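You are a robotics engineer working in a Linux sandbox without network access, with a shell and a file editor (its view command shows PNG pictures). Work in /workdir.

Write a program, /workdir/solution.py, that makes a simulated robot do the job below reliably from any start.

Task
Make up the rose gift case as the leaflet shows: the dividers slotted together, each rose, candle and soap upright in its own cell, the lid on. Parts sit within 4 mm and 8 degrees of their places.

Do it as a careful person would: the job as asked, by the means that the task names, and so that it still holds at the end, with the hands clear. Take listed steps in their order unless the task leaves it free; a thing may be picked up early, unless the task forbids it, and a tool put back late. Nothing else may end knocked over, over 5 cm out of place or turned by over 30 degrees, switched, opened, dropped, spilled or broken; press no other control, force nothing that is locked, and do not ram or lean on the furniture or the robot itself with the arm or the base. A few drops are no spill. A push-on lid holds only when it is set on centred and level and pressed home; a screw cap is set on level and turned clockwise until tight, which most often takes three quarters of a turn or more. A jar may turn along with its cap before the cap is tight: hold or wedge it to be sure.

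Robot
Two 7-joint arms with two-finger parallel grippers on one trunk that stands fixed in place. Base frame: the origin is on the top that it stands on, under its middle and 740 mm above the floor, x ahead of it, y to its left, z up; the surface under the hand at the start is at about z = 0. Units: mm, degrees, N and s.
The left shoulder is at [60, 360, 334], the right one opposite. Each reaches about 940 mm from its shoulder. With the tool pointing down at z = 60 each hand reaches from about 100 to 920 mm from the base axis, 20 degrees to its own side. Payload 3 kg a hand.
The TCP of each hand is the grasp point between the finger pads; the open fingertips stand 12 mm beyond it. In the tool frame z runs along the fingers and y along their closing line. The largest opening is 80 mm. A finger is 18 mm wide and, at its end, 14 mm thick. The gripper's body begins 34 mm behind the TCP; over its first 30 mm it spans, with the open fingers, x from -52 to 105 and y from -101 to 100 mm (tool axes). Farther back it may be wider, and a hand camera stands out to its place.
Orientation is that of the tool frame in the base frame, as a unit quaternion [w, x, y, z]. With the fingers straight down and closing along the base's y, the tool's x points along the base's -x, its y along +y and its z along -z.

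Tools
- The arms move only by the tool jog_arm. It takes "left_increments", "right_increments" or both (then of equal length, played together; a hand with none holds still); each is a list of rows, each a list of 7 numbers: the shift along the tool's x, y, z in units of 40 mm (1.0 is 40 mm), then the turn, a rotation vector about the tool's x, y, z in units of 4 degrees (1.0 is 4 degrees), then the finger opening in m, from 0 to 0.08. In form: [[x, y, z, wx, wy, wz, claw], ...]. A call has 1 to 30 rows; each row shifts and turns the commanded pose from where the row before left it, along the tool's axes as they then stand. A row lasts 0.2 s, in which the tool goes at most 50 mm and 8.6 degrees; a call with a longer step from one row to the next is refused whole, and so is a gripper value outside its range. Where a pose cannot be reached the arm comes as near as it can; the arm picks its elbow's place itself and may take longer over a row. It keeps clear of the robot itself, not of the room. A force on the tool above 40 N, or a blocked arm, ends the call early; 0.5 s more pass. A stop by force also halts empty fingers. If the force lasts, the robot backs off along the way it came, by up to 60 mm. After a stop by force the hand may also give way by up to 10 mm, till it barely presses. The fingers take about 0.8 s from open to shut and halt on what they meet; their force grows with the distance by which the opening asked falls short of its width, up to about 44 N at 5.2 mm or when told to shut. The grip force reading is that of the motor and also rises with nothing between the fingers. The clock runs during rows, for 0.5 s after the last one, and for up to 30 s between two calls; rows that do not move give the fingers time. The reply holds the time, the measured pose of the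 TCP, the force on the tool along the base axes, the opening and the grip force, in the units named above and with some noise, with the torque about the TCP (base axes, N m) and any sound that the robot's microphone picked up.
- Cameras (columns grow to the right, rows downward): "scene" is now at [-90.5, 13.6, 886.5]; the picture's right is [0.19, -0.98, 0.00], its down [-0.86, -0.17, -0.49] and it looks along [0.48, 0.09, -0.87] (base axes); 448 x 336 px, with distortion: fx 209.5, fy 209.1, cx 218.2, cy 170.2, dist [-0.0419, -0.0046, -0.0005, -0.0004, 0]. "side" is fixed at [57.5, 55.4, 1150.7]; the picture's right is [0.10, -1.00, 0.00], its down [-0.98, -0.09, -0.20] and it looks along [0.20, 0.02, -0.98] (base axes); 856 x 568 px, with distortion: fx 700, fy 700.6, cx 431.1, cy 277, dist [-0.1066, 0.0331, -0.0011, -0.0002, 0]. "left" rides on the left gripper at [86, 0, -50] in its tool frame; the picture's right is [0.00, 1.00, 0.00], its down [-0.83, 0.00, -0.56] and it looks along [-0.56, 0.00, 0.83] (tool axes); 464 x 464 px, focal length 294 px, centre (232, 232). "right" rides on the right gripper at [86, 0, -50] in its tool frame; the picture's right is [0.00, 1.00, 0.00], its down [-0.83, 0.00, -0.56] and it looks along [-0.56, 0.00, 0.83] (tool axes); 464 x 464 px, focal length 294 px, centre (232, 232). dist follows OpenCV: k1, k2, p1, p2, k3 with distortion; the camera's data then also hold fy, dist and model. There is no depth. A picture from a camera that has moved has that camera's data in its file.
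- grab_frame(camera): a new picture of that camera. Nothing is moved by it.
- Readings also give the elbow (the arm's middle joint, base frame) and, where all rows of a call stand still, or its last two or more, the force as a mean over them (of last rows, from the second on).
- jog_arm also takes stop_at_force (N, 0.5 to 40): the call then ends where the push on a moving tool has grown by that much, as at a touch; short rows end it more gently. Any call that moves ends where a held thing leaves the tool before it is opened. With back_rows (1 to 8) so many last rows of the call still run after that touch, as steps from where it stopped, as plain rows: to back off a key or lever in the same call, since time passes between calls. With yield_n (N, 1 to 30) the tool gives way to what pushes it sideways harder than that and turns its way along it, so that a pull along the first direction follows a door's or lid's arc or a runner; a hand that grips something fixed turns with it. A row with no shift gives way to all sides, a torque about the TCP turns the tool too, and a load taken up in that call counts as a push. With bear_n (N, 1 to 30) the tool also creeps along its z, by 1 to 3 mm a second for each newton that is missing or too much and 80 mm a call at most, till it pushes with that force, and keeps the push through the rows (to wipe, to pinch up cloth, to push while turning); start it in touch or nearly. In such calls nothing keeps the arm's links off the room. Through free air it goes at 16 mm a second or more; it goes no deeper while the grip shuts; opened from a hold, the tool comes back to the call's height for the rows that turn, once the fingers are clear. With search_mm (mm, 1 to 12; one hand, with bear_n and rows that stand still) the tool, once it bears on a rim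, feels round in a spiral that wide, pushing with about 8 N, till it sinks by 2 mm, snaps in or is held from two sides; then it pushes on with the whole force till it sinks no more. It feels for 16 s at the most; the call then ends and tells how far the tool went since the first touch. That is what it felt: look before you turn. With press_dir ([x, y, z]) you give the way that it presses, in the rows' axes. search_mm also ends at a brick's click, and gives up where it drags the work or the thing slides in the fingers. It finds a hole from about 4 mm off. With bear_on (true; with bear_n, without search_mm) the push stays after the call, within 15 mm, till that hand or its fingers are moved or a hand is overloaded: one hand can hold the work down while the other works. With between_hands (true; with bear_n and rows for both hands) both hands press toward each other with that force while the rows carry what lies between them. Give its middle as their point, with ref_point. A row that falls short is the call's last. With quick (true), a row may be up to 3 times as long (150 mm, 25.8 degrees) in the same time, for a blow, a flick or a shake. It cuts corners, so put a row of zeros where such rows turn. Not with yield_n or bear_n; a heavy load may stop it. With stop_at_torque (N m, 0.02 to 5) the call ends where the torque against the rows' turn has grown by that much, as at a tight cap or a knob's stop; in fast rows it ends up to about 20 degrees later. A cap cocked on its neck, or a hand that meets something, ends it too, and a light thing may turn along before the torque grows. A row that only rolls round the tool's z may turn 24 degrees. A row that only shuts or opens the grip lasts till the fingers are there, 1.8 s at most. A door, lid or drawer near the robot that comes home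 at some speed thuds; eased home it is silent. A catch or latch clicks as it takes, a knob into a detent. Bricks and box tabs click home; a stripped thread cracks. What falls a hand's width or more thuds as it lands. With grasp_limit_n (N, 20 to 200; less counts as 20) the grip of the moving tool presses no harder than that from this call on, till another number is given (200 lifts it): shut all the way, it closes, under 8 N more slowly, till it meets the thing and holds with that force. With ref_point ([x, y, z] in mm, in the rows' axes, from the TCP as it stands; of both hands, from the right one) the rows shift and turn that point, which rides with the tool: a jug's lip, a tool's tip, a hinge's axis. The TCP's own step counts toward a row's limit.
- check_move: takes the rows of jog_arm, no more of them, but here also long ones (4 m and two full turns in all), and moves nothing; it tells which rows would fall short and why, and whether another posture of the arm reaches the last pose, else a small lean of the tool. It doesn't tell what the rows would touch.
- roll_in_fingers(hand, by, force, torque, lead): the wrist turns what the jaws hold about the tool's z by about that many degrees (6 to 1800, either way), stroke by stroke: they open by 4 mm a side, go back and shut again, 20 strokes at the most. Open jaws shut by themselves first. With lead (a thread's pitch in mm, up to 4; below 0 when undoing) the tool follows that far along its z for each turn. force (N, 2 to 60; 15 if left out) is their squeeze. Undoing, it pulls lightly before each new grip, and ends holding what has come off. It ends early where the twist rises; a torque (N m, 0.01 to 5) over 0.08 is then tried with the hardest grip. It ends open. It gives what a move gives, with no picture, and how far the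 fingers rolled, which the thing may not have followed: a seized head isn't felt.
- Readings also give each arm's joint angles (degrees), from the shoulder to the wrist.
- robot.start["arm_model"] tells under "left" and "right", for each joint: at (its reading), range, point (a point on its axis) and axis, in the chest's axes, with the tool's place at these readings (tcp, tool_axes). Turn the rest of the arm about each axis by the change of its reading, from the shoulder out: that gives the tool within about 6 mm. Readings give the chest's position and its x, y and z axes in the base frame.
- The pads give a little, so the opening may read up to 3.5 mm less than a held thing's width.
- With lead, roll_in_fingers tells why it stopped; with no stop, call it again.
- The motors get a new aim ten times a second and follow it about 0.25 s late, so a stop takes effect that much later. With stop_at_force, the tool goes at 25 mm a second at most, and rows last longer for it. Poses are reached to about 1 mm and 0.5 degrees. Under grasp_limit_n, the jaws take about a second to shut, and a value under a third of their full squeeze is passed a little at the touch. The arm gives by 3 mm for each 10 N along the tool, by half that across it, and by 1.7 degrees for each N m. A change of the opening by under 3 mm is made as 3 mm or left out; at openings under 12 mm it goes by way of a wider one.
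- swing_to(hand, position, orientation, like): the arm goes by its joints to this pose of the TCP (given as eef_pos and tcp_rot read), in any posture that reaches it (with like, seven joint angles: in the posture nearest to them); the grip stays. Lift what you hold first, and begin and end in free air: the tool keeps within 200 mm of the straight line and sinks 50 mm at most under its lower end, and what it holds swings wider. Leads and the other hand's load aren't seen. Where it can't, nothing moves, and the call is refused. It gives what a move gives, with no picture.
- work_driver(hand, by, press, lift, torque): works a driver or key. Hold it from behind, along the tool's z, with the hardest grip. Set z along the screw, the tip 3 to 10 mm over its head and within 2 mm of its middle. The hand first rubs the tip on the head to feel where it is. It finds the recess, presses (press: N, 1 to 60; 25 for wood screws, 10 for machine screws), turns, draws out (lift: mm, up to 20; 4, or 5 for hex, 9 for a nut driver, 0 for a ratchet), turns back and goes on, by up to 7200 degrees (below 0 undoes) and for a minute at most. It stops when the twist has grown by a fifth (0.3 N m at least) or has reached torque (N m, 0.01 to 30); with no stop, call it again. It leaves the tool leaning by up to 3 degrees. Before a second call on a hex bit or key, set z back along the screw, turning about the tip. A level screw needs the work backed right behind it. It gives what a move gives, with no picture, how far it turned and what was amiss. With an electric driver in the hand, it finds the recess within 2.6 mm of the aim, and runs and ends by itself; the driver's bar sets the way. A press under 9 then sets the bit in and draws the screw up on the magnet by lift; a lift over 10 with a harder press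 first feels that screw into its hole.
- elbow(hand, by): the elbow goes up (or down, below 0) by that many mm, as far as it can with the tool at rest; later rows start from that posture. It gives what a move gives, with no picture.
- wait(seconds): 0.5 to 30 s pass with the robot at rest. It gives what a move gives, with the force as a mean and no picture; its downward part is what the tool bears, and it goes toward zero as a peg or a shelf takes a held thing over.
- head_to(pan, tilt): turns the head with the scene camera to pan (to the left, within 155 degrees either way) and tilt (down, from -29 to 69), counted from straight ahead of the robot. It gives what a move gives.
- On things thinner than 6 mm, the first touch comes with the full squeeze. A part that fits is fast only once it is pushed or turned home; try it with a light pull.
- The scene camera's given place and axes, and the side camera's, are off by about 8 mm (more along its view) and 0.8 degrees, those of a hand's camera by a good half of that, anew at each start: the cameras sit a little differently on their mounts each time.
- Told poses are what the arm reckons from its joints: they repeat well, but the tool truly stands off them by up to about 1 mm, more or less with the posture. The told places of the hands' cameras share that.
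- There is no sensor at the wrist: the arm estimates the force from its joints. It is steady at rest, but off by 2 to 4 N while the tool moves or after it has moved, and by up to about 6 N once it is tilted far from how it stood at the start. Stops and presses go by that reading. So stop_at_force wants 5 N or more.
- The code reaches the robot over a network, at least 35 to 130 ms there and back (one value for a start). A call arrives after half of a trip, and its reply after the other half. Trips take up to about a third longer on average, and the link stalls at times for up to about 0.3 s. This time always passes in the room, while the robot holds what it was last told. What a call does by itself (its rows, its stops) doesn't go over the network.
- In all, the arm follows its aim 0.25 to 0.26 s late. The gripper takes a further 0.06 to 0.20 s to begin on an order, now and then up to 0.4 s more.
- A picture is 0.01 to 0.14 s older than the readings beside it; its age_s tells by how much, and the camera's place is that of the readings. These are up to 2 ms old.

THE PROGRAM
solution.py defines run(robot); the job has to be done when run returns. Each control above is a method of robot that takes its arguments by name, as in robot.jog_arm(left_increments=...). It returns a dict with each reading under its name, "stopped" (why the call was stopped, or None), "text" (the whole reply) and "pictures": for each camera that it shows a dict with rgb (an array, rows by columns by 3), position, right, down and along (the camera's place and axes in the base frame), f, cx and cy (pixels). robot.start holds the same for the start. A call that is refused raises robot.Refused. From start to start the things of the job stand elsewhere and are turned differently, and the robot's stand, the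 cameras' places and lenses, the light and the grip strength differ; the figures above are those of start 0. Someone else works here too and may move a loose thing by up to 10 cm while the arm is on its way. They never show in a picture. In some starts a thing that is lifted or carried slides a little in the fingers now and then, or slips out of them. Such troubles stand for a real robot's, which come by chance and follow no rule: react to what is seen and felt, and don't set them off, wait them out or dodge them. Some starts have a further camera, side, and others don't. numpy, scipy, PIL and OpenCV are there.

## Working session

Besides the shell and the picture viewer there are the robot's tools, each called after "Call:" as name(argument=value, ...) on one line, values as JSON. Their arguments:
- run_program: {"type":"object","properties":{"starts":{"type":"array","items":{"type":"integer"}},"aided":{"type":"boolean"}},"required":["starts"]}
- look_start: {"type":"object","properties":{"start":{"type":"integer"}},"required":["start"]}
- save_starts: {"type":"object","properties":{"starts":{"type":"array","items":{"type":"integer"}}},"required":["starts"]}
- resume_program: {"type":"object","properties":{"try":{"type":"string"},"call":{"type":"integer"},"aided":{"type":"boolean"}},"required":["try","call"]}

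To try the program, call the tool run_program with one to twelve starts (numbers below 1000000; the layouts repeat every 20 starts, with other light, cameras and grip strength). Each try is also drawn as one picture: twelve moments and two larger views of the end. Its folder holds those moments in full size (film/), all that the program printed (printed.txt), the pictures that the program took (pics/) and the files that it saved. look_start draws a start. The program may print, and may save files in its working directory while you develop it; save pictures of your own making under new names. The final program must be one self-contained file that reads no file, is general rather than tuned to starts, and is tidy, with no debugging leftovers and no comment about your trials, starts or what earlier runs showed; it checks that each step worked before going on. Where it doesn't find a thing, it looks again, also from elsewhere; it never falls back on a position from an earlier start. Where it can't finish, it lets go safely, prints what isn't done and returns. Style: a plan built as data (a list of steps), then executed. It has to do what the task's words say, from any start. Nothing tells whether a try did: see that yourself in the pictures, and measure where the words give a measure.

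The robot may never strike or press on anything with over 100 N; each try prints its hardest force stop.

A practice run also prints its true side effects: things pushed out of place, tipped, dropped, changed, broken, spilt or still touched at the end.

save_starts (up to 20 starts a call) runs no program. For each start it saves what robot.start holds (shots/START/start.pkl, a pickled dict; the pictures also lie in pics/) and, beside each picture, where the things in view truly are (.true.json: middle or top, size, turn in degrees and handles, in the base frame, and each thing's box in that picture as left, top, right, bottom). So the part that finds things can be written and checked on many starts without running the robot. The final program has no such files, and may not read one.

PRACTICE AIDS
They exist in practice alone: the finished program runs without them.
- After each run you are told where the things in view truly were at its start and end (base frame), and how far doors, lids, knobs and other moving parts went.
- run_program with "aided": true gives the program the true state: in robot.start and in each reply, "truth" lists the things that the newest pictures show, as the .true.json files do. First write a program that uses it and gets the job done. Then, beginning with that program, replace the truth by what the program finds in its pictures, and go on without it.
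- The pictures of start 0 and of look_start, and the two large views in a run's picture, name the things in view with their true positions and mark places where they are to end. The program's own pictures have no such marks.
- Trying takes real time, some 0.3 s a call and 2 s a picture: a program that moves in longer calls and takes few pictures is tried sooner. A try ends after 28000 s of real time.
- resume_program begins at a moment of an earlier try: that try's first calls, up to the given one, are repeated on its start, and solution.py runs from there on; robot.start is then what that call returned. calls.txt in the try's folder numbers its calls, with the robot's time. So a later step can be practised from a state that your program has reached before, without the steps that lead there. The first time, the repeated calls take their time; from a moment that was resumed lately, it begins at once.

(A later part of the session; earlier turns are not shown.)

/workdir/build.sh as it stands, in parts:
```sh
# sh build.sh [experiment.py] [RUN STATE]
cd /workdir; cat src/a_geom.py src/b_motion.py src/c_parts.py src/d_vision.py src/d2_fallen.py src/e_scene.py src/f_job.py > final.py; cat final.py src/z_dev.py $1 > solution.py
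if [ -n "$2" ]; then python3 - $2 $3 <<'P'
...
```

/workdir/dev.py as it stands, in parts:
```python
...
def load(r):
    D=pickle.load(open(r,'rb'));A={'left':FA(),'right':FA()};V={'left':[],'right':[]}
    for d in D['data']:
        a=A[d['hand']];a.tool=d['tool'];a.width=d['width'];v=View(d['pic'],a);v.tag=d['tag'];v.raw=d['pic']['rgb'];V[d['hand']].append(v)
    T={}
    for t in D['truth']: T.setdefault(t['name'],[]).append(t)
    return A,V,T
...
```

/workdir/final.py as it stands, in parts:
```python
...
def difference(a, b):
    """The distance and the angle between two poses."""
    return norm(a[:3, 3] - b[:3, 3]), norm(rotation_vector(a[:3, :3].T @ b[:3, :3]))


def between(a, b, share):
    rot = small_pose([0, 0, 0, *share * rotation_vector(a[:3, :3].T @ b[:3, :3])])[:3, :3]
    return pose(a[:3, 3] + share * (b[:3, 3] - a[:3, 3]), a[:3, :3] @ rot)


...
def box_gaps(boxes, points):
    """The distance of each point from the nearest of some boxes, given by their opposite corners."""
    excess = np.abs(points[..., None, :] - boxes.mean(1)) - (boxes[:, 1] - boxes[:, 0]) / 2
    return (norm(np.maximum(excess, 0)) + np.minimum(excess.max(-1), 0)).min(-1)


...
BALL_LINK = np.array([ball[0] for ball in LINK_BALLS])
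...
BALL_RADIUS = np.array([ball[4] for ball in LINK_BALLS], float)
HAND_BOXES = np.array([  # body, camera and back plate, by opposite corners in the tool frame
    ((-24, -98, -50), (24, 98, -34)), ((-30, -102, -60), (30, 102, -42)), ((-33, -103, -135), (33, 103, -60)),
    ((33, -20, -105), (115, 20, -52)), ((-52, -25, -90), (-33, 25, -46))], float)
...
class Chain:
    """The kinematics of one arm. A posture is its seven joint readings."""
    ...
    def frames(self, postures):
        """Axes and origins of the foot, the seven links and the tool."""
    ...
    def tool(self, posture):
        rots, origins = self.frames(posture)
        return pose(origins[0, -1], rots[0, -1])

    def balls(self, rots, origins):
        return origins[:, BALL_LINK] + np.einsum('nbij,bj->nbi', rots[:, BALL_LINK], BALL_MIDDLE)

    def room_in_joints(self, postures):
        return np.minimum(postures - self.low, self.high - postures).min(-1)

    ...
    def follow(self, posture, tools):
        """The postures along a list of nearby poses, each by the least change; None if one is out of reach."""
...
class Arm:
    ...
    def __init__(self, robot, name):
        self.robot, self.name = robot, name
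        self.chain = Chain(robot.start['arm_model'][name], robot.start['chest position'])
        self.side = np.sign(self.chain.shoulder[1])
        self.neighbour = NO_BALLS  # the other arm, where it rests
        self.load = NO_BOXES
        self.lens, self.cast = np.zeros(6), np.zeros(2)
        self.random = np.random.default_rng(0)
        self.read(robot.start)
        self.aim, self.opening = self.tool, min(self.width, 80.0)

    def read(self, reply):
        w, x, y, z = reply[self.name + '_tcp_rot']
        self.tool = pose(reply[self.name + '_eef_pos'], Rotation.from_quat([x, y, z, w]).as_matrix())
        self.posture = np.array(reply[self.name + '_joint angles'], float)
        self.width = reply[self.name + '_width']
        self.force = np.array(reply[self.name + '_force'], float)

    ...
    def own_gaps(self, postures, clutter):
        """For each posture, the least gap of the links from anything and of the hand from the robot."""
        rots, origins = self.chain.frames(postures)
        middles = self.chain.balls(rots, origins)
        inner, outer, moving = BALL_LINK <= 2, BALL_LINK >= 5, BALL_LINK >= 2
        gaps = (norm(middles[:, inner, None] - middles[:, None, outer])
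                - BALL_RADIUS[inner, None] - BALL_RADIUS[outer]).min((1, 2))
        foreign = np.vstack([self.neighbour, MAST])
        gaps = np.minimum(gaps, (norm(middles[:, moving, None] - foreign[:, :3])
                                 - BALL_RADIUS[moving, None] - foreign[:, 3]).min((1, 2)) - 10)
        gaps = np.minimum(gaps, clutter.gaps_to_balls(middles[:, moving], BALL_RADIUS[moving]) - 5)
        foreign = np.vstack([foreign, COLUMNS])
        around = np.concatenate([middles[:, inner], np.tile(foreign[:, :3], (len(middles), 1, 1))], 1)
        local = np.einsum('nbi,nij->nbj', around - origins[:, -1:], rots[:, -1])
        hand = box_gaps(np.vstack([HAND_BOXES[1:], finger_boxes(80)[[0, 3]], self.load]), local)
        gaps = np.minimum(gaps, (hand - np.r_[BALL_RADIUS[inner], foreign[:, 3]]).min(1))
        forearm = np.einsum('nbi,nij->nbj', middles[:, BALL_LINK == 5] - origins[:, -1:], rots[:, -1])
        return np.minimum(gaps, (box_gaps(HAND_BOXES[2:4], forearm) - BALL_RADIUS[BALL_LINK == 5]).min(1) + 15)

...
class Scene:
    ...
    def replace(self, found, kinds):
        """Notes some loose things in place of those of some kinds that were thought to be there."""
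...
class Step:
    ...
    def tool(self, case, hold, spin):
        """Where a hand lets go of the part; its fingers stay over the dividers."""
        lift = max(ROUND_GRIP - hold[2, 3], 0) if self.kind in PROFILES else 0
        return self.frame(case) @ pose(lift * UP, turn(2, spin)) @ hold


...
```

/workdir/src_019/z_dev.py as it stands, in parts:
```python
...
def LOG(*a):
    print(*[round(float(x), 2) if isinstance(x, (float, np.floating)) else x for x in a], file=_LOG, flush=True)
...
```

```bash
cd /workdir; cat > t60.py <<'E'
import re,glob,pickle,sys
exec(open('final.py').read().replace('LOG(','(lambda *a:0)('))
np.set_printoptions(linewidth=250, suppress=True, precision=1)
st=pickle.load(open('shots/0/start.pkl','rb'))
ch={h[0]:Chain(st['arm_model'][h],st['chest position']) for h in ('left','right')}
print(ch['l'].low,ch['l'].high, ch['r'].low,ch['r'].high)
def fgap(c,p):
    rots,origins=c.frames(p);m=c.balls(rots,origins)
    f=np.einsum('nbi,nij->nbj', m[:, BALL_LINK == 5] - origins[:, -1:], rots[:, -1])
    return (box_gaps(HAND_BOXES[2:4], f) - BALL_RADIUS[BALL_LINK == 5]).min(1)[0]
rows=[]
for f in sorted(glob.glob('runs/*/log.txt')):
    last={}
    for l in open(f):
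        m=re.match(r'\s*## (\d+) (jog_a|swing) (\w) ([\d.]+) \[(.*?)\] \[(.*?)\] (\d+)',l)
        if not m: continue
        h=m[3];p=np.array(m[6].split(),float)
        if m[2]=='jog_a' and h in last:
            c=ch[h];a,b=c.tool(last[h]),c.tool(p);d,an=difference(a,b)
            if d<120 and an<20:
                n=int(d/25)+1
                w=c.follow(last[h],[between(a,b,(k+1)/n) for k in range(n)])
                if w is not None:
                    rows.append((np.abs(w[-1]-p).max(),fgap(c,last[h]),fgap(c,w[-1]),c.room_in_joints(last[h]),f[5:-8],m[1],h,last[h],p))
        last[h]=p
print(len(rows))
rows.sort(key=lambda r:-r[0])
for r in rows[:45]: print('%.0f gap %.0f %.0f room %.0f'%r[:4],*r[4:])
print()
rows.sort(key=lambda r:r[2])
for r in rows[:40]: print('%.0f gap %.0f %.0f room %.0f'%r[:4],*r[4:])
E
python3 t60.py
```

```text
[-164.  -99. -164.    6. -164.  -33. -209.] [164.  99. 164. 174. 164. 179. 119.] [-164.  -99. -164.    6. -164.  -33. -209.] [164.  99. 164. 174. 164. 179. 119.]
6193
52 gap 24 36 room 15 014_start12 274 l [  1.  20. -26. 159.  74.   9. -99.] [ 58.  33. -82. 163.  72.  34. -93.]
46 gap 35 37 room 5 014_start12 271 l [ 60.   4. -96. 169.  22.  12. -60.] [  6.  16. -33. 162.  64.  10. -91.]
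35 gap 46 24 room 10 010_start4 868 l [ 52.  10.   0. 164.  29. -22. -33.] [  37.    2.   22.  150.  106.  -15. -105.]
25 gap 34 47 room 9 018_start14 114 l [-23.  19.  55. 165. -56.  60.   8.] [ -4.  -6.  47. 171. -28.  54. -15.]
12 gap 46 47 room 0 023_start16 1182 l [ -80.   72.   61.   98.  -23.   86. -209.] [ -87.   77.   74.  100.  -28.   93. -199.]
12 gap 46 47 room 0 023_start16 1096 l [ -84.   73.   62.  100.  -21.   83. -209.] [ -91.   78.   74.  102.  -27.   90. -199.]
11 gap 34 31 room 16 018_start9 300 r [ 148.  -22. -126.  147.  -44.   26.   61.] [ 145.  -35. -126.  143.  -65.   31.   75.]
11 gap 47 32 room 9 010_start0 170 l [ -14.   12.  -40.  165. -123.  -10.  -24.] [  30.    8.  -75.  160. -157.  -20.   21.]
10 gap 46 46 room 0 023_start16 977 l [ -78.   68.   57.   98.  -18.   85. -209.] [ -86.   72.   70.  100.  -23.   92. -200.]
10 gap 24 34 room 11 019_start19 121 l [-90.   9.  62. 160. 153. -18.  84.] [-35.  16.  13. 161. 136.  -5. 108.]
10 gap 23 23 room 21 010_start4 214 l [-41.  -5.  36. 142.  58. -12.  59.] [-62. -18.  53. 140.  52.   3.  68.]
9 gap 25 24 room 14 014_start3 376 r [-21.   2.  66. 160.  -6.  19. -20.] [-16.  -9.  67. 160.  21.  25. -39.]
9 gap 25 24 room 12 012_start13 687 l [ 69. -55. -96. 162. -79.  55. -83.] [ 63. -66. -85. 162. -74.  68. -85.]
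8 gap 31 45 room 12 010_start4 562 l [ 89.  13. -52. 162. -86. -16. -68.] [ 110.   21.  -70.  142. -126.  -30.  -18.]
8 gap 23 24 room 19 010_start0 670 l [ 109.   16.  -58.  155.   40.   21. -114.] [ 151.   14. -103.  156.   28.   30. -105.]
8 gap 46 47 room 0 023_start16 1038 l [ -85.   74.   63.  102.  -23.   81. -209.] [ -91.   76.   73.  104.  -26.   87. -202.]
7 gap 47 47 room 10 019_start19 80 l [ -19.   15.  -25.  164. -112.   -7.  -26.] [   3.   16.  -45.  163. -116.  -13.  -20.]
7 gap 27 24 room 13 019_start19 125 l [-46.  14.  23. 161. 140.  -8. 102.] [-84.   7.  54. 159. 163. -18.  71.]
7 gap 24 23 room 18 016_start3 205 r [ 35.   4.   7. 156.  -3.  20. -71.] [ 42.   8.   0. 155.  -3.  17. -70.]
7 gap 42 24 room 12 018_start5 187 r [   5.   12.  -54.  162. -140.  -15.    2.] [ -43.   15.  -12.  164. -126.   -4.  -18.]
7 gap 47 47 room 10 017_start11 341 l [ -16.   26.  -10.  136.   15.   19. -199.] [ -22.   28.   -5.  136.    9.   16. -195.]
7 gap 46 38 room 8 012_start13 470 l [ 57.  11.   8. 166. -25.   4. -28.] [ 48.  -6.  26. 169.   9.  16. -52.]
7 gap 24 30 room 15 012_start13 501 l [  15.   16.   28.  159.  -45.   10. -127.] [  -5.   -3.   60.  164.    8.   18. -166.]
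7 gap 23 23 room 10 008_start7 92 l [ 23.  15.  30. 164. 116.  -8.  29.] [  2.  15.  49. 162. 122. -14.  19.]
7 gap 46 47 room 1 023_start16 1153 l [ -86.   78.   65.   98.  -23.   86. -208.] [ -90.   77.   72.  100.  -23.   91. -202.]
6 gap 47 46 room 26 010_start4 429 r [ 49.   0.   0. 148.  22.  17.  27.] [ 53.  -9.  -7. 146.  13.  26.  34.]
6 gap 30 34 room 19 019_start17 389 l [ 33.   5.  15. 155.  -3.  20. -69.] [ 42.  16.   6. 153.  -7.  10. -66.]
6 gap 28 24 room 14 012_start15 469 r [ 63.  22. -61. 160.  66.  21.  74.] [ 94.  22. -95. 164.  51.  28.  86.]
6 gap 34 47 room 12 014_start3 157 r [ -13.   14.  -30.  162. -125.   -9.   -8.] [  32.   11.  -69.  159. -148.  -20.   22.]
6 gap 35 35 room 49 010_start0 84 r [ 62.  50.  15.  84. -14.  36.  -6.] [ 57.  46.  22.  84. -18.  42.  -3.]
5 gap 23 23 room 10 008_start7 141 l [  52.   14.  -23.  164. -120.   -6. -117.] [  76.   13.  -46.  164. -124.  -11. -112.]
5 gap 25 46 room 10 010_start4 330 l [-25. -13.  49. 164. -45. -21. -84.] [ -20.  -17.   39.  145. -113.  -21.  -16.]
5 gap 46 30 room 14 014_start3 152 r [  14.   13.  -53.  160. -140.  -16.   12.] [ -24.   16.  -19.  162. -125.   -6.   -8.]
5 gap 47 47 room 2 023_start16 1066 l [ -86.   78.   65.   98.  -24.   87. -207.] [ -90.   78.   72.   99.  -23.   92. -202.]
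5 gap 47 46 room 9 010_start0 169 l [ -37.   13.  -19.  165. -122.   -5.  -27.] [ -14.   12.  -40.  165. -123.  -10.  -24.]
5 gap 47 47 room 2 023_start16 1007 l [ -82.   77.   63.   94.  -20.   91. -207.] [ -86.   76.   70.   96.  -20.   95. -202.]
5 gap 47 47 room 10 017_start11 340 l [  -8.   20.  -18.  138.   16.   24. -199.] [ -16.   26.  -10.  136.   15.   19. -199.]
5 gap 25 44 room 9 018_start5 190 r [ -26.   13.  -28.  165. -123.   -7.  -21.] [  29.   11.  -76.  161. -146.  -20.   10.]
5 gap 47 46 room 11 016_start7 697 r [-41.   5.  -2. 163.  25.  22.  22.] [-47.  14.   6. 161.  31.  15.  17.]
5 gap 30 38 room 16 019_start18 334 r [ 22.   0.  19. 158.  -7.  31. -13.] [ 27.  12.  11. 157. -16.  22.  -5.]
5 gap 24 24 room 20 014_start3 124 r [ 48.   8.  -1. 154.   0.  18. -73.] [ 53.  11.  -5. 154.   3.  16. -75.]
5 gap 47 32 room 11 019_start19 81 l [   3.   16.  -45.  163. -116.  -13.  -20.] [  42.   16.  -81.  160. -135.  -24.    5.]
5 gap 46 47 room 0 023_start16 1214 l [ -86.   78.   65.   99.  -24.   86. -209.] [ -90.   76.   72.  101.  -24.   90. -204.]
5 gap 29 29 room 11 019_start19 122 l [-35.  16.  13. 161. 136.  -5. 108.] [-36.  16.  13. 160. 139.  -5. 103.]
5 gap 46 41 room 15 018_start1 478 r [ 62.  23. -57. 159.  69.  21.  29.] [ 92.  19. -91. 164.  50.  25.  44.]

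0 gap 23 23 room 37 019_start17 123 r [  3.  25.  37. 137. -34.  27. -28.] [  2.  25.  38. 137. -34.  27. -29.]
0 gap 23 23 room 50 013_start6 87 r [ 39.  29.  24. 124.  -1.  25. -64.] [ 38.  24.  26. 124.   1.  29. -65.]
0 gap 23 23 room 35 014_start12 238 l [ -26.   23.   -2.  139.   42.   19. -115.] [ -27.   25.   -2.  139.   42.   18. -115.]
0 gap 23 23 room 53 014_start6 76 r [ 64.  36.   8. 113.   2.  20. -29.] [ 64.  42.   7. 110.   1.  18. -29.]
0 gap 24 23 room 32 014_start12 237 l [ -23.   16.   -7.  142.   35.   24. -108.] [ -26.   23.   -2.  139.   42.   19. -115.]
0 gap 23 23 room 55 014_start6 75 r [ 63.  33.   8. 114.   3.  22. -30.] [ 64.  36.   8. 113.   2.  20. -29.]
0 gap 23 23 room 11 015_start3 197 r [ -38.   21.  -21.  163. -120.  -16.  -30.] [ -38.   21.  -22.  163. -121.  -16.  -29.]
0 gap 23 23 room 14 017_start8 854 r [ 58.  22. -54. 160.  71.  19. -34.] [ 62.  20. -59. 161.  64.  18. -29.]
1 gap 23 23 room 42 017_start12 638 r [ 87.  33. -37. 132.  44.  28. -30.] [ 88.  31. -38. 133.  42.  28. -29.]
1 gap 24 23 room 38 019_start17 1036 r [-71. -27. 126. 131.  36.  38. -25.] [-78. -32. 133. 130.  42.  35. -29.]
0 gap 23 23 room 48 019_start17 621 r [ 32.  31. -30. 126. -22.  70. -30.] [ 30.  38. -28. 124. -20.  66. -29.]
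0 gap 23 23 room 36 019_start17 210 l [  19.   21.   21.  138.  -18.   23. -118.] [  21.   25.   18.  137.  -21.   20. -115.]
0 gap 23 23 room 7 018_start5 318 r [ 36.  10.  -1. 167.  -4.   3. -62.] [ 34.  -5.   2. 169.   0.  16. -65.]
0 gap 23 23 room 5 018_start5 312 r [ 35.  -5.   1. 169.  -1.  17. -65.] [ 35.  -1.   1. 168.  -1.  13. -65.]
0 gap 23 23 room 35 014_start12 239 l [ -27.   25.   -2.  139.   42.   18. -115.] [ -27.   25.   -2.  139.   42.   18. -115.]
0 gap 23 23 room 21 012_start13 192 l [  12.   22.   33.  153.   -8.   14. -115.] [  12.   22.   33.  153.   -8.   14. -115.]
0 gap 23 23 room 4 014_start6 105 r [ 75.  53. -11.  51.  20.  85. 115.] [ 75.  53. -11.  51.  20.  85. 115.]
0 gap 23 23 room 31 019_start17 1037 r [-78. -32. 133. 130.  42.  35. -29.] [-78. -32. 133. 130.  42.  35. -29.]
0 gap 23 23 room 11 015_start3 198 r [ -38.   21.  -22.  163. -121.  -16.  -29.] [ -38.   21.  -22.  163. -121.  -16.  -29.]
0 gap 23 23 room 10 008_start7 89 l [ 23.  15.  30. 164. 116.  -8.  29.] [ 23.  15.  30. 164. 116.  -8.  29.]
0 gap 23 23 room 17 014_start6 453 r [ 39.  15. -16. 157.  24.  10. -29.] [ 39.  15. -16. 157.  24.  10. -29.]
0 gap 23 23 room 50 012_start13 609 l [ 66.  49.   8.  79. -27.  86.  29.] [ 66.  49.   8.  79. -27.  86.  29.]
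0 gap 23 23 room 51 014_start6 78 r [ 64.  42.   8. 110.   2.  18. -29.] [ 64.  42.   8. 110.   2.  18. -29.]
1 gap 23 23 room 52 014_start6 80 r [ 64.  40.   8. 111.   2.  19. -29.] [ 64.  34.   7. 113.   4.  23. -30.]
0 gap 23 23 room 51 014_start6 79 r [ 64.  42.   8. 110.   2.  18. -29.] [ 64.  40.   8. 111.   2.  19. -29.]
0 gap 23 23 room 31 018_start11 180 r [ 57.  68.  26.  49. -20.  58. -30.] [ 57.  66.  26.  50. -20.  59. -29.]
2 gap 29 23 room 10 012_start13 495 l [   0.   -3.   56.  164.    9.   18. -166.] [  -2.    4.   52.  164.  -13.   14. -151.]
2 gap 24 23 room 21 014_start3 421 r [ -7.  29.  54. 153. -71.  25. -49.] [-31.  21.  82. 158. -51.  28. -63.]
1 gap 23 23 room 23 010_start0 249 l [  24.   13.   18.  151.  -13.   18. -118.] [  26.   16.   15.  150.  -16.   15. -116.]
0 gap 23 23 room 51 014_start6 77 r [ 64.  42.   7. 110.   1.  18. -29.] [ 64.  42.   8. 110.   2.  18. -29.]
0 gap 23 23 room 19 012_start13 191 l [   3.   14.   44.  155.    2.   21. -121.] [  12.   22.   33.  153.   -8.   14. -115.]
0 gap 23 23 room 11 008_start7 86 l [ 24.  15.  29. 163. 116.  -8.  29.] [ 23.  15.  30. 164. 116.  -8.  29.]
0 gap 23 23 room 25 018_start11 179 r [ 59.  74.  25.  44. -21.  58. -30.] [ 57.  68.  26.  49. -20.  58. -30.]
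0 gap 23 23 room 14 019_start19 168 l [  16.    8.   20.  160.  -13.   13. -150.] [  16.    9.   20.  160.  -14.   13. -150.]
0 gap 23 23 room 10 012_start13 496 l [  -2.    4.   52.  164.  -13.   14. -151.] [  -2.    4.   51.  163.  -15.   14. -150.]
1 gap 24 23 room 44 018_start9 360 r [ 47.   1. -42. 130.   2.  70. -39.] [ 39.  18. -37. 132.  26.  60. -65.]
0 gap 23 23 room 50 019_start17 624 r [ 30.  39. -27. 124. -20.  65. -28.] [ 32.  35. -27. 120. -19.  73. -30.]
0 gap 23 23 room 31 018_start11 177 r [ 58.  68.  26.  49. -21.  58. -29.] [ 58.  72.  25.  46. -21.  58. -30.]
0 gap 23 23 room 5 018_start5 315 r [ 35.  -1.   1. 169.   0.  13. -66.] [ 35.  -1.   1. 169.  -1.  12. -64.]
0 gap 23 23 room 24 010_start0 251 l [  25.   16.   16.  150.  -16.   15. -117.] [  26.   16.   16.  150.  -16.   15. -116.]
```

```bash
cd /workdir; cat src/e_scene.py
```

```text
# ---------------------------------------------------------------- what is known of the table

FEET = [np.vstack([circle_points(radius, z, 12) for z in (0, 330)]) + (x, y, 0)
        for x, y, radius in ((35, 360, 110), (35, -360, 110), (0, 0, 70))]


def at_rest(frame):
    """A round part's frame, set straight on the ground if it nearly is."""
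    if tilt_of(frame) > 11:
        return frame
    x, y, z = carry(frame, (WAIST + 5) * UP)
    return pose([x, y, ground_near(z - WAIST - 5)])


class Scene:
    """The things on the table as they were last seen, and the looks that keep them up to date."""

    def __init__(self):
        self.things = []
        self.room = np.array([(-400.0, -640.0, 0.0), (690.0, 640.0, 2000.0)])
        self.chart = Chart(5.0)
        self.mat = np.zeros(self.chart.places.shape[:2], np.float32)
        self.wood = self.mat.copy()
        self.views = []  # the last pictures of loose things
        self.last_seen = {}  # for each kind, where a thing of it last went missing

    def all(self, *kinds):
        return [thing for thing in self.things if thing.kind in kinds]

    def one(self, kind):
        return next(iter(self.all(kind)), None)

    def loose(self, *kinds):
        return [thing for thing in self.all(*kinds) if thing.step is None]

    def fallen(self):
        return [thing for thing in self.things if thing.fallen]

    def forget(self, thing):
        """Notes that a thing is no longer where it was."""
        self.things = [other for other in self.things if other is not thing]
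        self.last_seen[thing.kind] = thing.middle() * (1, 1, 0)

    def put(self, kind, frame):
        """Notes where the only thing of a kind is; what stands in the case goes along with it."""
        thing = self.one(kind)
        if thing is None:
            self.things.append(Thing(kind, frame))
            return
        if frame[:3, 0] @ thing.frame[:3, 0] < 0:
            frame = frame @ pose(rot=turn(2, 180))
        if kind == 'case':
            for each in [other for other in self.things if other is not thing and self.in_case(other.middle())]:
                each.frame = frame @ inverse(thing.frame) @ each.frame
        thing.frame = frame

    def in_case(self, point):
        """Whether a point is in the case or over it."""
        return (np.abs(carry(inverse(self.one('case').frame), point)[:2]) < CASE_FOOT).all()

    def clutter(self, *without):
        """Everything but some things; while the table is unknown, all the room that things may take up."""
        points = [thing.points() for thing in self.things if thing not in without]
        points.append(np.insert(self.chart.places[::2, ::2][self.mat[::2, ::2] > 0.5], 2, MAT_TOP, axis=1))
        if not self.one('leaflet'):
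            points += [surface_points('leaflet') + (480, y, 0) for y in (-200, 200)]
        if not self.one('case') or not self.wood.any():
            points.append(sheet_points((220, 700), KNOB_TOP + MAT_TOP, 25) + (400, 0, 0))
        return Clutter(np.vstack(points), self.room)

    def solids(self, *kinds):
        return [solid for thing in self.all(*kinds) for solid in thing.solids()]

    def screens(self, kind):
        """The solids that may hide a round part or be mistaken for it; the case's floor can shine like a pale one."""
        if 'white' in BODY_TINTS[kind]:
            return [self.one('case').points()] + self.solids('lid', 'leaflet') + FEET
        return self.solids('case', 'leaflet') + [thing.points() for thing in self.all(*DIVIDERS) if thing.step]

    def free_places(self, thing, away_from):
        """Level poses for a thing with room around them, and more toward some points; and how much room each has."""
        chart = self.chart

        def gaps_to(points):
            return cKDTree(points[points[:, 2] < 120, :2]).query(chart.places, distance_upper_bound=150)[0]

        gaps = gaps_to(np.vstack([other.points() for other in self.things if other is not thing] + FEET))
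        free = (gaps > 28) & (gaps_to(away_from) > 40) & (np.abs(chart.places[..., 1]) < self.room[1, 1] - 60)
        usable = (chart.places[..., 0] > 270) & (chart.places[..., 0] < self.room[1, 0] - 160)
        usable &= (np.indices(usable.shape) % 5 == 0).all(0)
        frames, rooms = [], []
        for yaw in [0] if thing.kind in PROFILES else yaw_of(thing.frame) + np.array([0, 45, 90, 135]):
            foot = sheet_points(surface_points(thing.kind).max(0)[:2].clip(10) + 8, 0, 4) @ turn(2, yaw).T
            on_mat, bare = (chart.mean_over(layer, foot) > 0.97
                            for layer in (self.mat, np.float32(self.wood > 0.5) * (1 - self.mat)))
            fit = usable & (chart.mean_over(np.float32(free), foot) > 0.9999) & (on_mat | bare | (thing.kind == 'lid'))
            frames.append(pose(np.c_[chart.places[fit], MAT_TOP * on_mat[fit]], turn(2, yaw)))
            rooms.append(chart.mean_over(np.float32(gaps.clip(0, 130)), foot)[fit])
        return np.concatenate(frames), np.concatenate(rooms)

    # ---- looks

    def views_of(self, arm, target, offsets, swerves=repeat(0)):
        """Pictures of a place from some offsets, as far as the arm gets there."""
        clutter = self.clutter()
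        views = [arm.go_look(np.add(target, offset), target, clutter, swerve)
                 for offset, swerve in zip(offsets, swerves)]
        return [view for view in views if view]

    def pair_over(self, arm, target, height, apart, yaw=None):
        """Two pictures of a place from above, some way apart across a direction."""
        views, outward = [], turn(2, bearing(np.subtract(target, arm.chain.shoulder)) if yaw is None else yaw)
        offsets = [outward @ (x * apart, y * apart, height) for x, y in ((0, -0.5), (0, 0.5), (0.7, 0), (-0.7, 0))]
        offsets[:2] = sorted(offsets[:2], key=lambda offset: norm(target + offset - arm.tool[:3, 3]))
        while offsets and len(views) < 2:
            views += self.views_of(arm, target, [offsets.pop(0)])
        if len(views) < 2:
            raise Trouble(f'the {arm.name} hand cannot look at {np.round(target)}')
        return views

    def survey(self, arm, height=440):
        """Pictures of an arm's half of the table."""
        return [view for y in (450, 240, 30) for view in self.views_of(arm, (350, arm.side * y, 0), [(30, 0, height)])]

    def calibrate(self, arm, survey):
        """Finds the case, and by it how the camera truly sits on the hand."""
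        arm.cast = colour_cast(survey)
        rough = spot_case(survey)
        for height in (400, 480, 440):
            views = self.views_of(arm, rough[:3, 3] + CASE_TOP * UP,
                                  [(20, 0, 330), (30, 0, 200), (-10, -75, 215), (-75, 0, 165), (-10, 75, 215)],
                                  [0, 0, 90, 0, -90])
            guesses = arm.random.normal(0, [4, 4, 9, 0.3, 0.3, 0.3], (20 * (len(views) > 2), 6))
            for frame, arm.lens in filter(None, (fit_lens(views, guess) for guess in guesses)):
                self.put('case', frame)
                views[0].refresh()
                arm.lens = refine_lens(views)
                for view in survey:
                    view.refresh()
                return
            rough = spot_case(self.survey(arm, height)[1:])
        raise Trouble('the case is not to be seen')

    def track_case(self, views, hidden=()):
        """Updates the case's place by some pictures and aligns them to it; returns whether they show it."""
        frames = [refit_case(view, self.one('case').frame, list(hidden) + self.solids(*PROFILES)) for view in views]
        if any(frame is None for frame in frames):
            return False
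        self.put('case', pose(carry(frames[-1], CASE_TOP * UP) * (1, 1, 0), turn(2, yaw_of(frames[-1]))))
        for view, frame in zip(views, frames):
            view.align(frame, self.one('case').frame)
        return True

    def find_case(self, arm):
        """Looks for the case from above, where it was and farther off."""
        for height in (280, 430):
            views = self.pair_over(arm, self.one('case').frame[:3, 3], height, 110)
            frame, fit = best_fit([fit_level(views, CASE_MARKS, guess, [20, 20, 10], (12, 8, 4, 2, 2))
                                   for guess in both_ways(spot_case(views))])
            if fit.shares().min() > 0.55 and fit.met.sum() > 130:
                self.put('case', frame)
                return
        raise Trouble('the case is not to be seen')

    def inspect(self, arm, spot, height, apart):
        """Pictures of a spot in the case, each aligned by the rim: two some way apart, or one from straight above."""
        for _ in range(2):
            case = self.one('case').frame
            views = [] if apart else self.views_of(arm, carry(case, spot), [height * UP])
            views = views or self.pair_over(arm, carry(case, spot), height, apart or 40, yaw_of(case) + 45)
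            if self.track_case(views):
                return views
            self.find_case(arm)
        raise Trouble('the case does not stay in sight')

    def look_around(self, arm, target, yaw=None):
        """Looks at a place from above, notes what is there, and returns the loose things seen."""
        self.views = self.pair_over(arm, target, 280, 150, yaw)
        self.note_ground(self.views)
        return self.update(self.views)

    def look_closely(self, arm, thing):
        """Measures how a round part lies or leans."""
        self.views = self.views[-1:] + self.pair_over(arm, thing.middle(), 150, 170)
        layers = [thing.middle() * (1, 1, 0) + sheet_points((8, 8), z + WAIST, 4) for z in (0, MAT_TOP)]
        rating, frame = spot_fallen_round(self.views, thing.kind, layers, self.screens(thing.kind))
        LOG('close rating', rating)
        if rating < 0.6:
            self.forget(thing)
            raise Trouble(f'the {thing.kind} cannot be made out')
        thing.frame = at_rest(frame)

    def look_in_case(self, arm, kind):
        """Looks for a round part that has fallen into the case or onto it."""
        views, case = self.inspect(arm, CASE_TOP * UP, 230, 0), self.one('case')
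        ways = turn(2, arm.random.uniform(0, 120) + np.array([0, 120, 240]))
        views += self.views_of(arm, carry(case.frame, CASE_TOP * UP), ways @ (110, 0, 200))
        alike = [other for other in PROFILES if set(TINTS_OF[other]) & set(TINTS_OF[kind])]
        layers = [carry(case.frame, sheet_points(CASE_RIM, z + WAIST, 8))
                  for z in (CASE_FLOOR, CASE_TOP, CASE_FLOOR + 2 * WAIST)]
        rating, frame = spot_fallen_round(views, kind, layers, self.solids(*alike))
        LOG('in the case', kind, rating, Thing(kind, frame).middle(), tilt_of(frame))
        if rating > 0.65:
            self.things.append(Thing(kind, frame, fallen=True))

    def look_for_divider(self, arm, kind, spot):
        """Looks around a spot for a divider that may have fallen, and then closely at the likeliest one."""
        hidden, yaw = self.solids(*DIVIDERS, 'leaflet'), arm.random.uniform(0, 90)
        views = self.pair_over(arm, spot, 270, 240, yaw) + self.pair_over(arm, spot, 270, 240, yaw + 90)
        rating, frame = spot_fallen_divider(views, kind, hidden)
        LOG('fallen?', kind, rating, Thing(kind, frame).middle(), tilt_of(frame))
        views += self.pair_over(arm, carry(frame, middle_of(kind)), 170, 220, yaw_of(frame))
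        rating, frame = spot_fallen_divider(views, kind, hidden)
        LOG('fallen!', kind, rating, Thing(kind, frame).middle(), tilt_of(frame), frame[2, 0])
        if rating > 0.6:
            thing = Thing(kind, pose([*frame[:2, 3], ground_near(frame[2, 3])], turn(2, yaw_of(frame))))
            astray = norm(Thing(kind, frame).points() - thing.points()).max() > 4.5
            self.things.append(Thing(kind, frame, fallen=True) if astray or self.in_case(thing.middle()) else thing)

    # ---- what pictures tell

    def confirm(self, thing, view):
        """Refines a thing's place by a close picture; returns whether it still is there."""
        kind, frame, views = thing.kind, thing.frame, self.views + [view]
        if kind in DIVIDERS:
            frame, share = refit_divider(view, kind, frame)
            there = share > 0.4
        elif kind == 'lid':
            frame, fit = fit_free(views, 'gold', LID_MARKS, frame, [3, 3, 3, 2, 2, 3], (5, 3, 2))
            LOG('lid', fit.values, fit.shares(), fit.shown.sum(1))
            there = fit.shares()[-1] > 0.3
        else:
            frame, misfit = fit_round(views, kind, thing.middle(), self.screens(kind), frame[:3, 2])
            LOG('round', frame is not None and (frame[:3, 3] - thing.frame[:3, 3], misfit, body_share([view], kind, frame)))
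            there = misfit < 2.5 and body_share([view], kind, frame) > 0.5 and difference(frame, thing.frame)[0] < 5
            frame = there and at_rest(frame)
        if there:
            thing.frame = frame
        return there

    def measure_placed(self, kind, place, views):
        """The frame of a part that was set at a place in the case, or None if it is not to be seen there."""
        if kind in DIVIDERS:
            return fit_sunk_divider(views, kind, place, self.solids(*PROFILES))
        if kind == 'lid':
            frame, fit = fit_free(views, 'gold', LID_MARKS, place, [6, 6, 10, 6, 6, 4], (12, 8, 4, 3, 2))
            LOG('lid on', (inverse(place) @ frame)[:3, 3], rotation_vector((inverse(place) @ frame)[:3, :3]), fit.shares())
            return frame if fit.shares().min() > 0.4 else None
        return fit_in_cell(views[0], kind, place)

    def note_ground(self, views):
        """Notes where the mats are and where the table top is bare."""
        mat, seen = self.chart.lay(views, lambda view: cv2.medianBlur(view.mask('mat'), 5), MAT_TOP)
        wood, _ = self.chart.lay(views, lambda view: cv2.medianBlur(view.mask('wood'), 5), 0)
        mat = cv2.morphologyEx(np.float32(mat > 0.5), cv2.MORPH_OPEN, np.ones((3, 3), np.uint8))
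        mat = cv2.morphologyEx(mat, cv2.MORPH_CLOSE, np.ones((13, 13), np.uint8))
        self.mat, self.wood = np.where(seen > 0.5, mat, self.mat), np.where(seen > 0.5, wood, self.wood)

    def note_room(self):
        """Lets the arms go as far sideways as the table was seen to reach."""
        wide = np.flatnonzero((self.wood > 0.7).sum(0) > 12)
        ends = self.chart.places[0, wide[[0, -1]], 1]
        self.room[:, 1] = min(ends[0] + 10, self.room[0, 1]), max(ends[1] - 10, self.room[1, 1])

    def note_leaflet(self, views):
        rating, frame = spot_leaflet(views)
        if rating > 0.6:
            self.put('leaflet', frame)

    def update(self, views):
        """Notes the loose things that some pictures show; returns them."""
        return self.note_lid(views) + self.note_dividers(views) + self.note_rounds(views)

    def note_lid(self, views):
        missed = 'lid' in self.last_seen
        if missed:
            frame = fit_lid(views, (MAT_TOP, 24, 40), ((0, 0), (9, 0), (-9, 0), (0, 9), (0, -9)))
        else:
            frame = fit_lid(views, (MAT_TOP,), ((0, 0),))
        if frame is None:
            return []
        self.put('lid', frame)
        self.one('lid').fallen = missed and (self.in_case(frame[:3, 3])
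                                             or carry(frame, corners(LID_SIDES))[:, 2].max() > 16)
        return self.all('lid')

    def note_dividers(self, views):
        if sum(thing.step is not None for thing in self.all(*DIVIDERS)) == 4:
            return []
        found = []
        for rough in spot_edges(views, MAT_TOP, [self.one('case').points()] + self.solids('lid', 'leaflet')):
            if all((np.abs(carry(inverse(other.frame), rough[:3, 3])[:2]) > (150, 15)).any() for other in found):
                found += filter(None, [measure_divider(views, rough)])
        for thing in self.loose(*DIVIDERS):
            fit = fit_level(views, edge_marks(80), thing.frame, [0.1, 3, 1], (4, 2))[1]
            if fit.shown.mean() > 0.8 and fit.met.sum() < 0.3 * fit.shown.sum():
                self.forget(thing)
        return self.replace(found, DIVIDERS)

    def note_rounds(self, views):
        for thing in self.loose(*PROFILES):
            in_sight = [view for view in views if view.shows(thing.points()).all()]
            if in_sight and body_share(in_sight, thing.kind, thing.frame) < 0.15:
                self.forget(thing)
        found = []
        for tint in ('red rose', 'soap', 'white rose'):
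            hidden = self.screens(tint)
            for middle in spot_rounds(views, tint, hidden, self.room):
                kind = pale_kind(views, middle, hidden) if tint == 'white rose' else tint
                known = [thing for thing in self.all(*PROFILES) if norm((thing.middle() - middle)[:2]) < 22]
                in_sight = [view for view in views if view.shows(middle)[0]]
                if self.in_case(middle) or len(in_sight) < 1 + bool(known):
                    continue
                frame, misfit = fit_round(in_sight, kind, middle, hidden)
                if misfit < 2.5 and body_share(in_sight, kind, frame) > 0.25 and not self.in_case(frame[:3, 3]):
                    found.append(Thing(kind, at_rest(frame)))
        return self.replace(found, PROFILES)

    def replace(self, found, kinds):
        """Notes some loose things in place of those of some kinds that were thought to be there."""
        for thing in found:
            for other in self.loose(*kinds):
                if norm(other.middle() - thing.middle()) < 25:
                    self.things.remove(other)
            self.things.append(thing)
        return [thing for thing in found if thing in self.things]
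```

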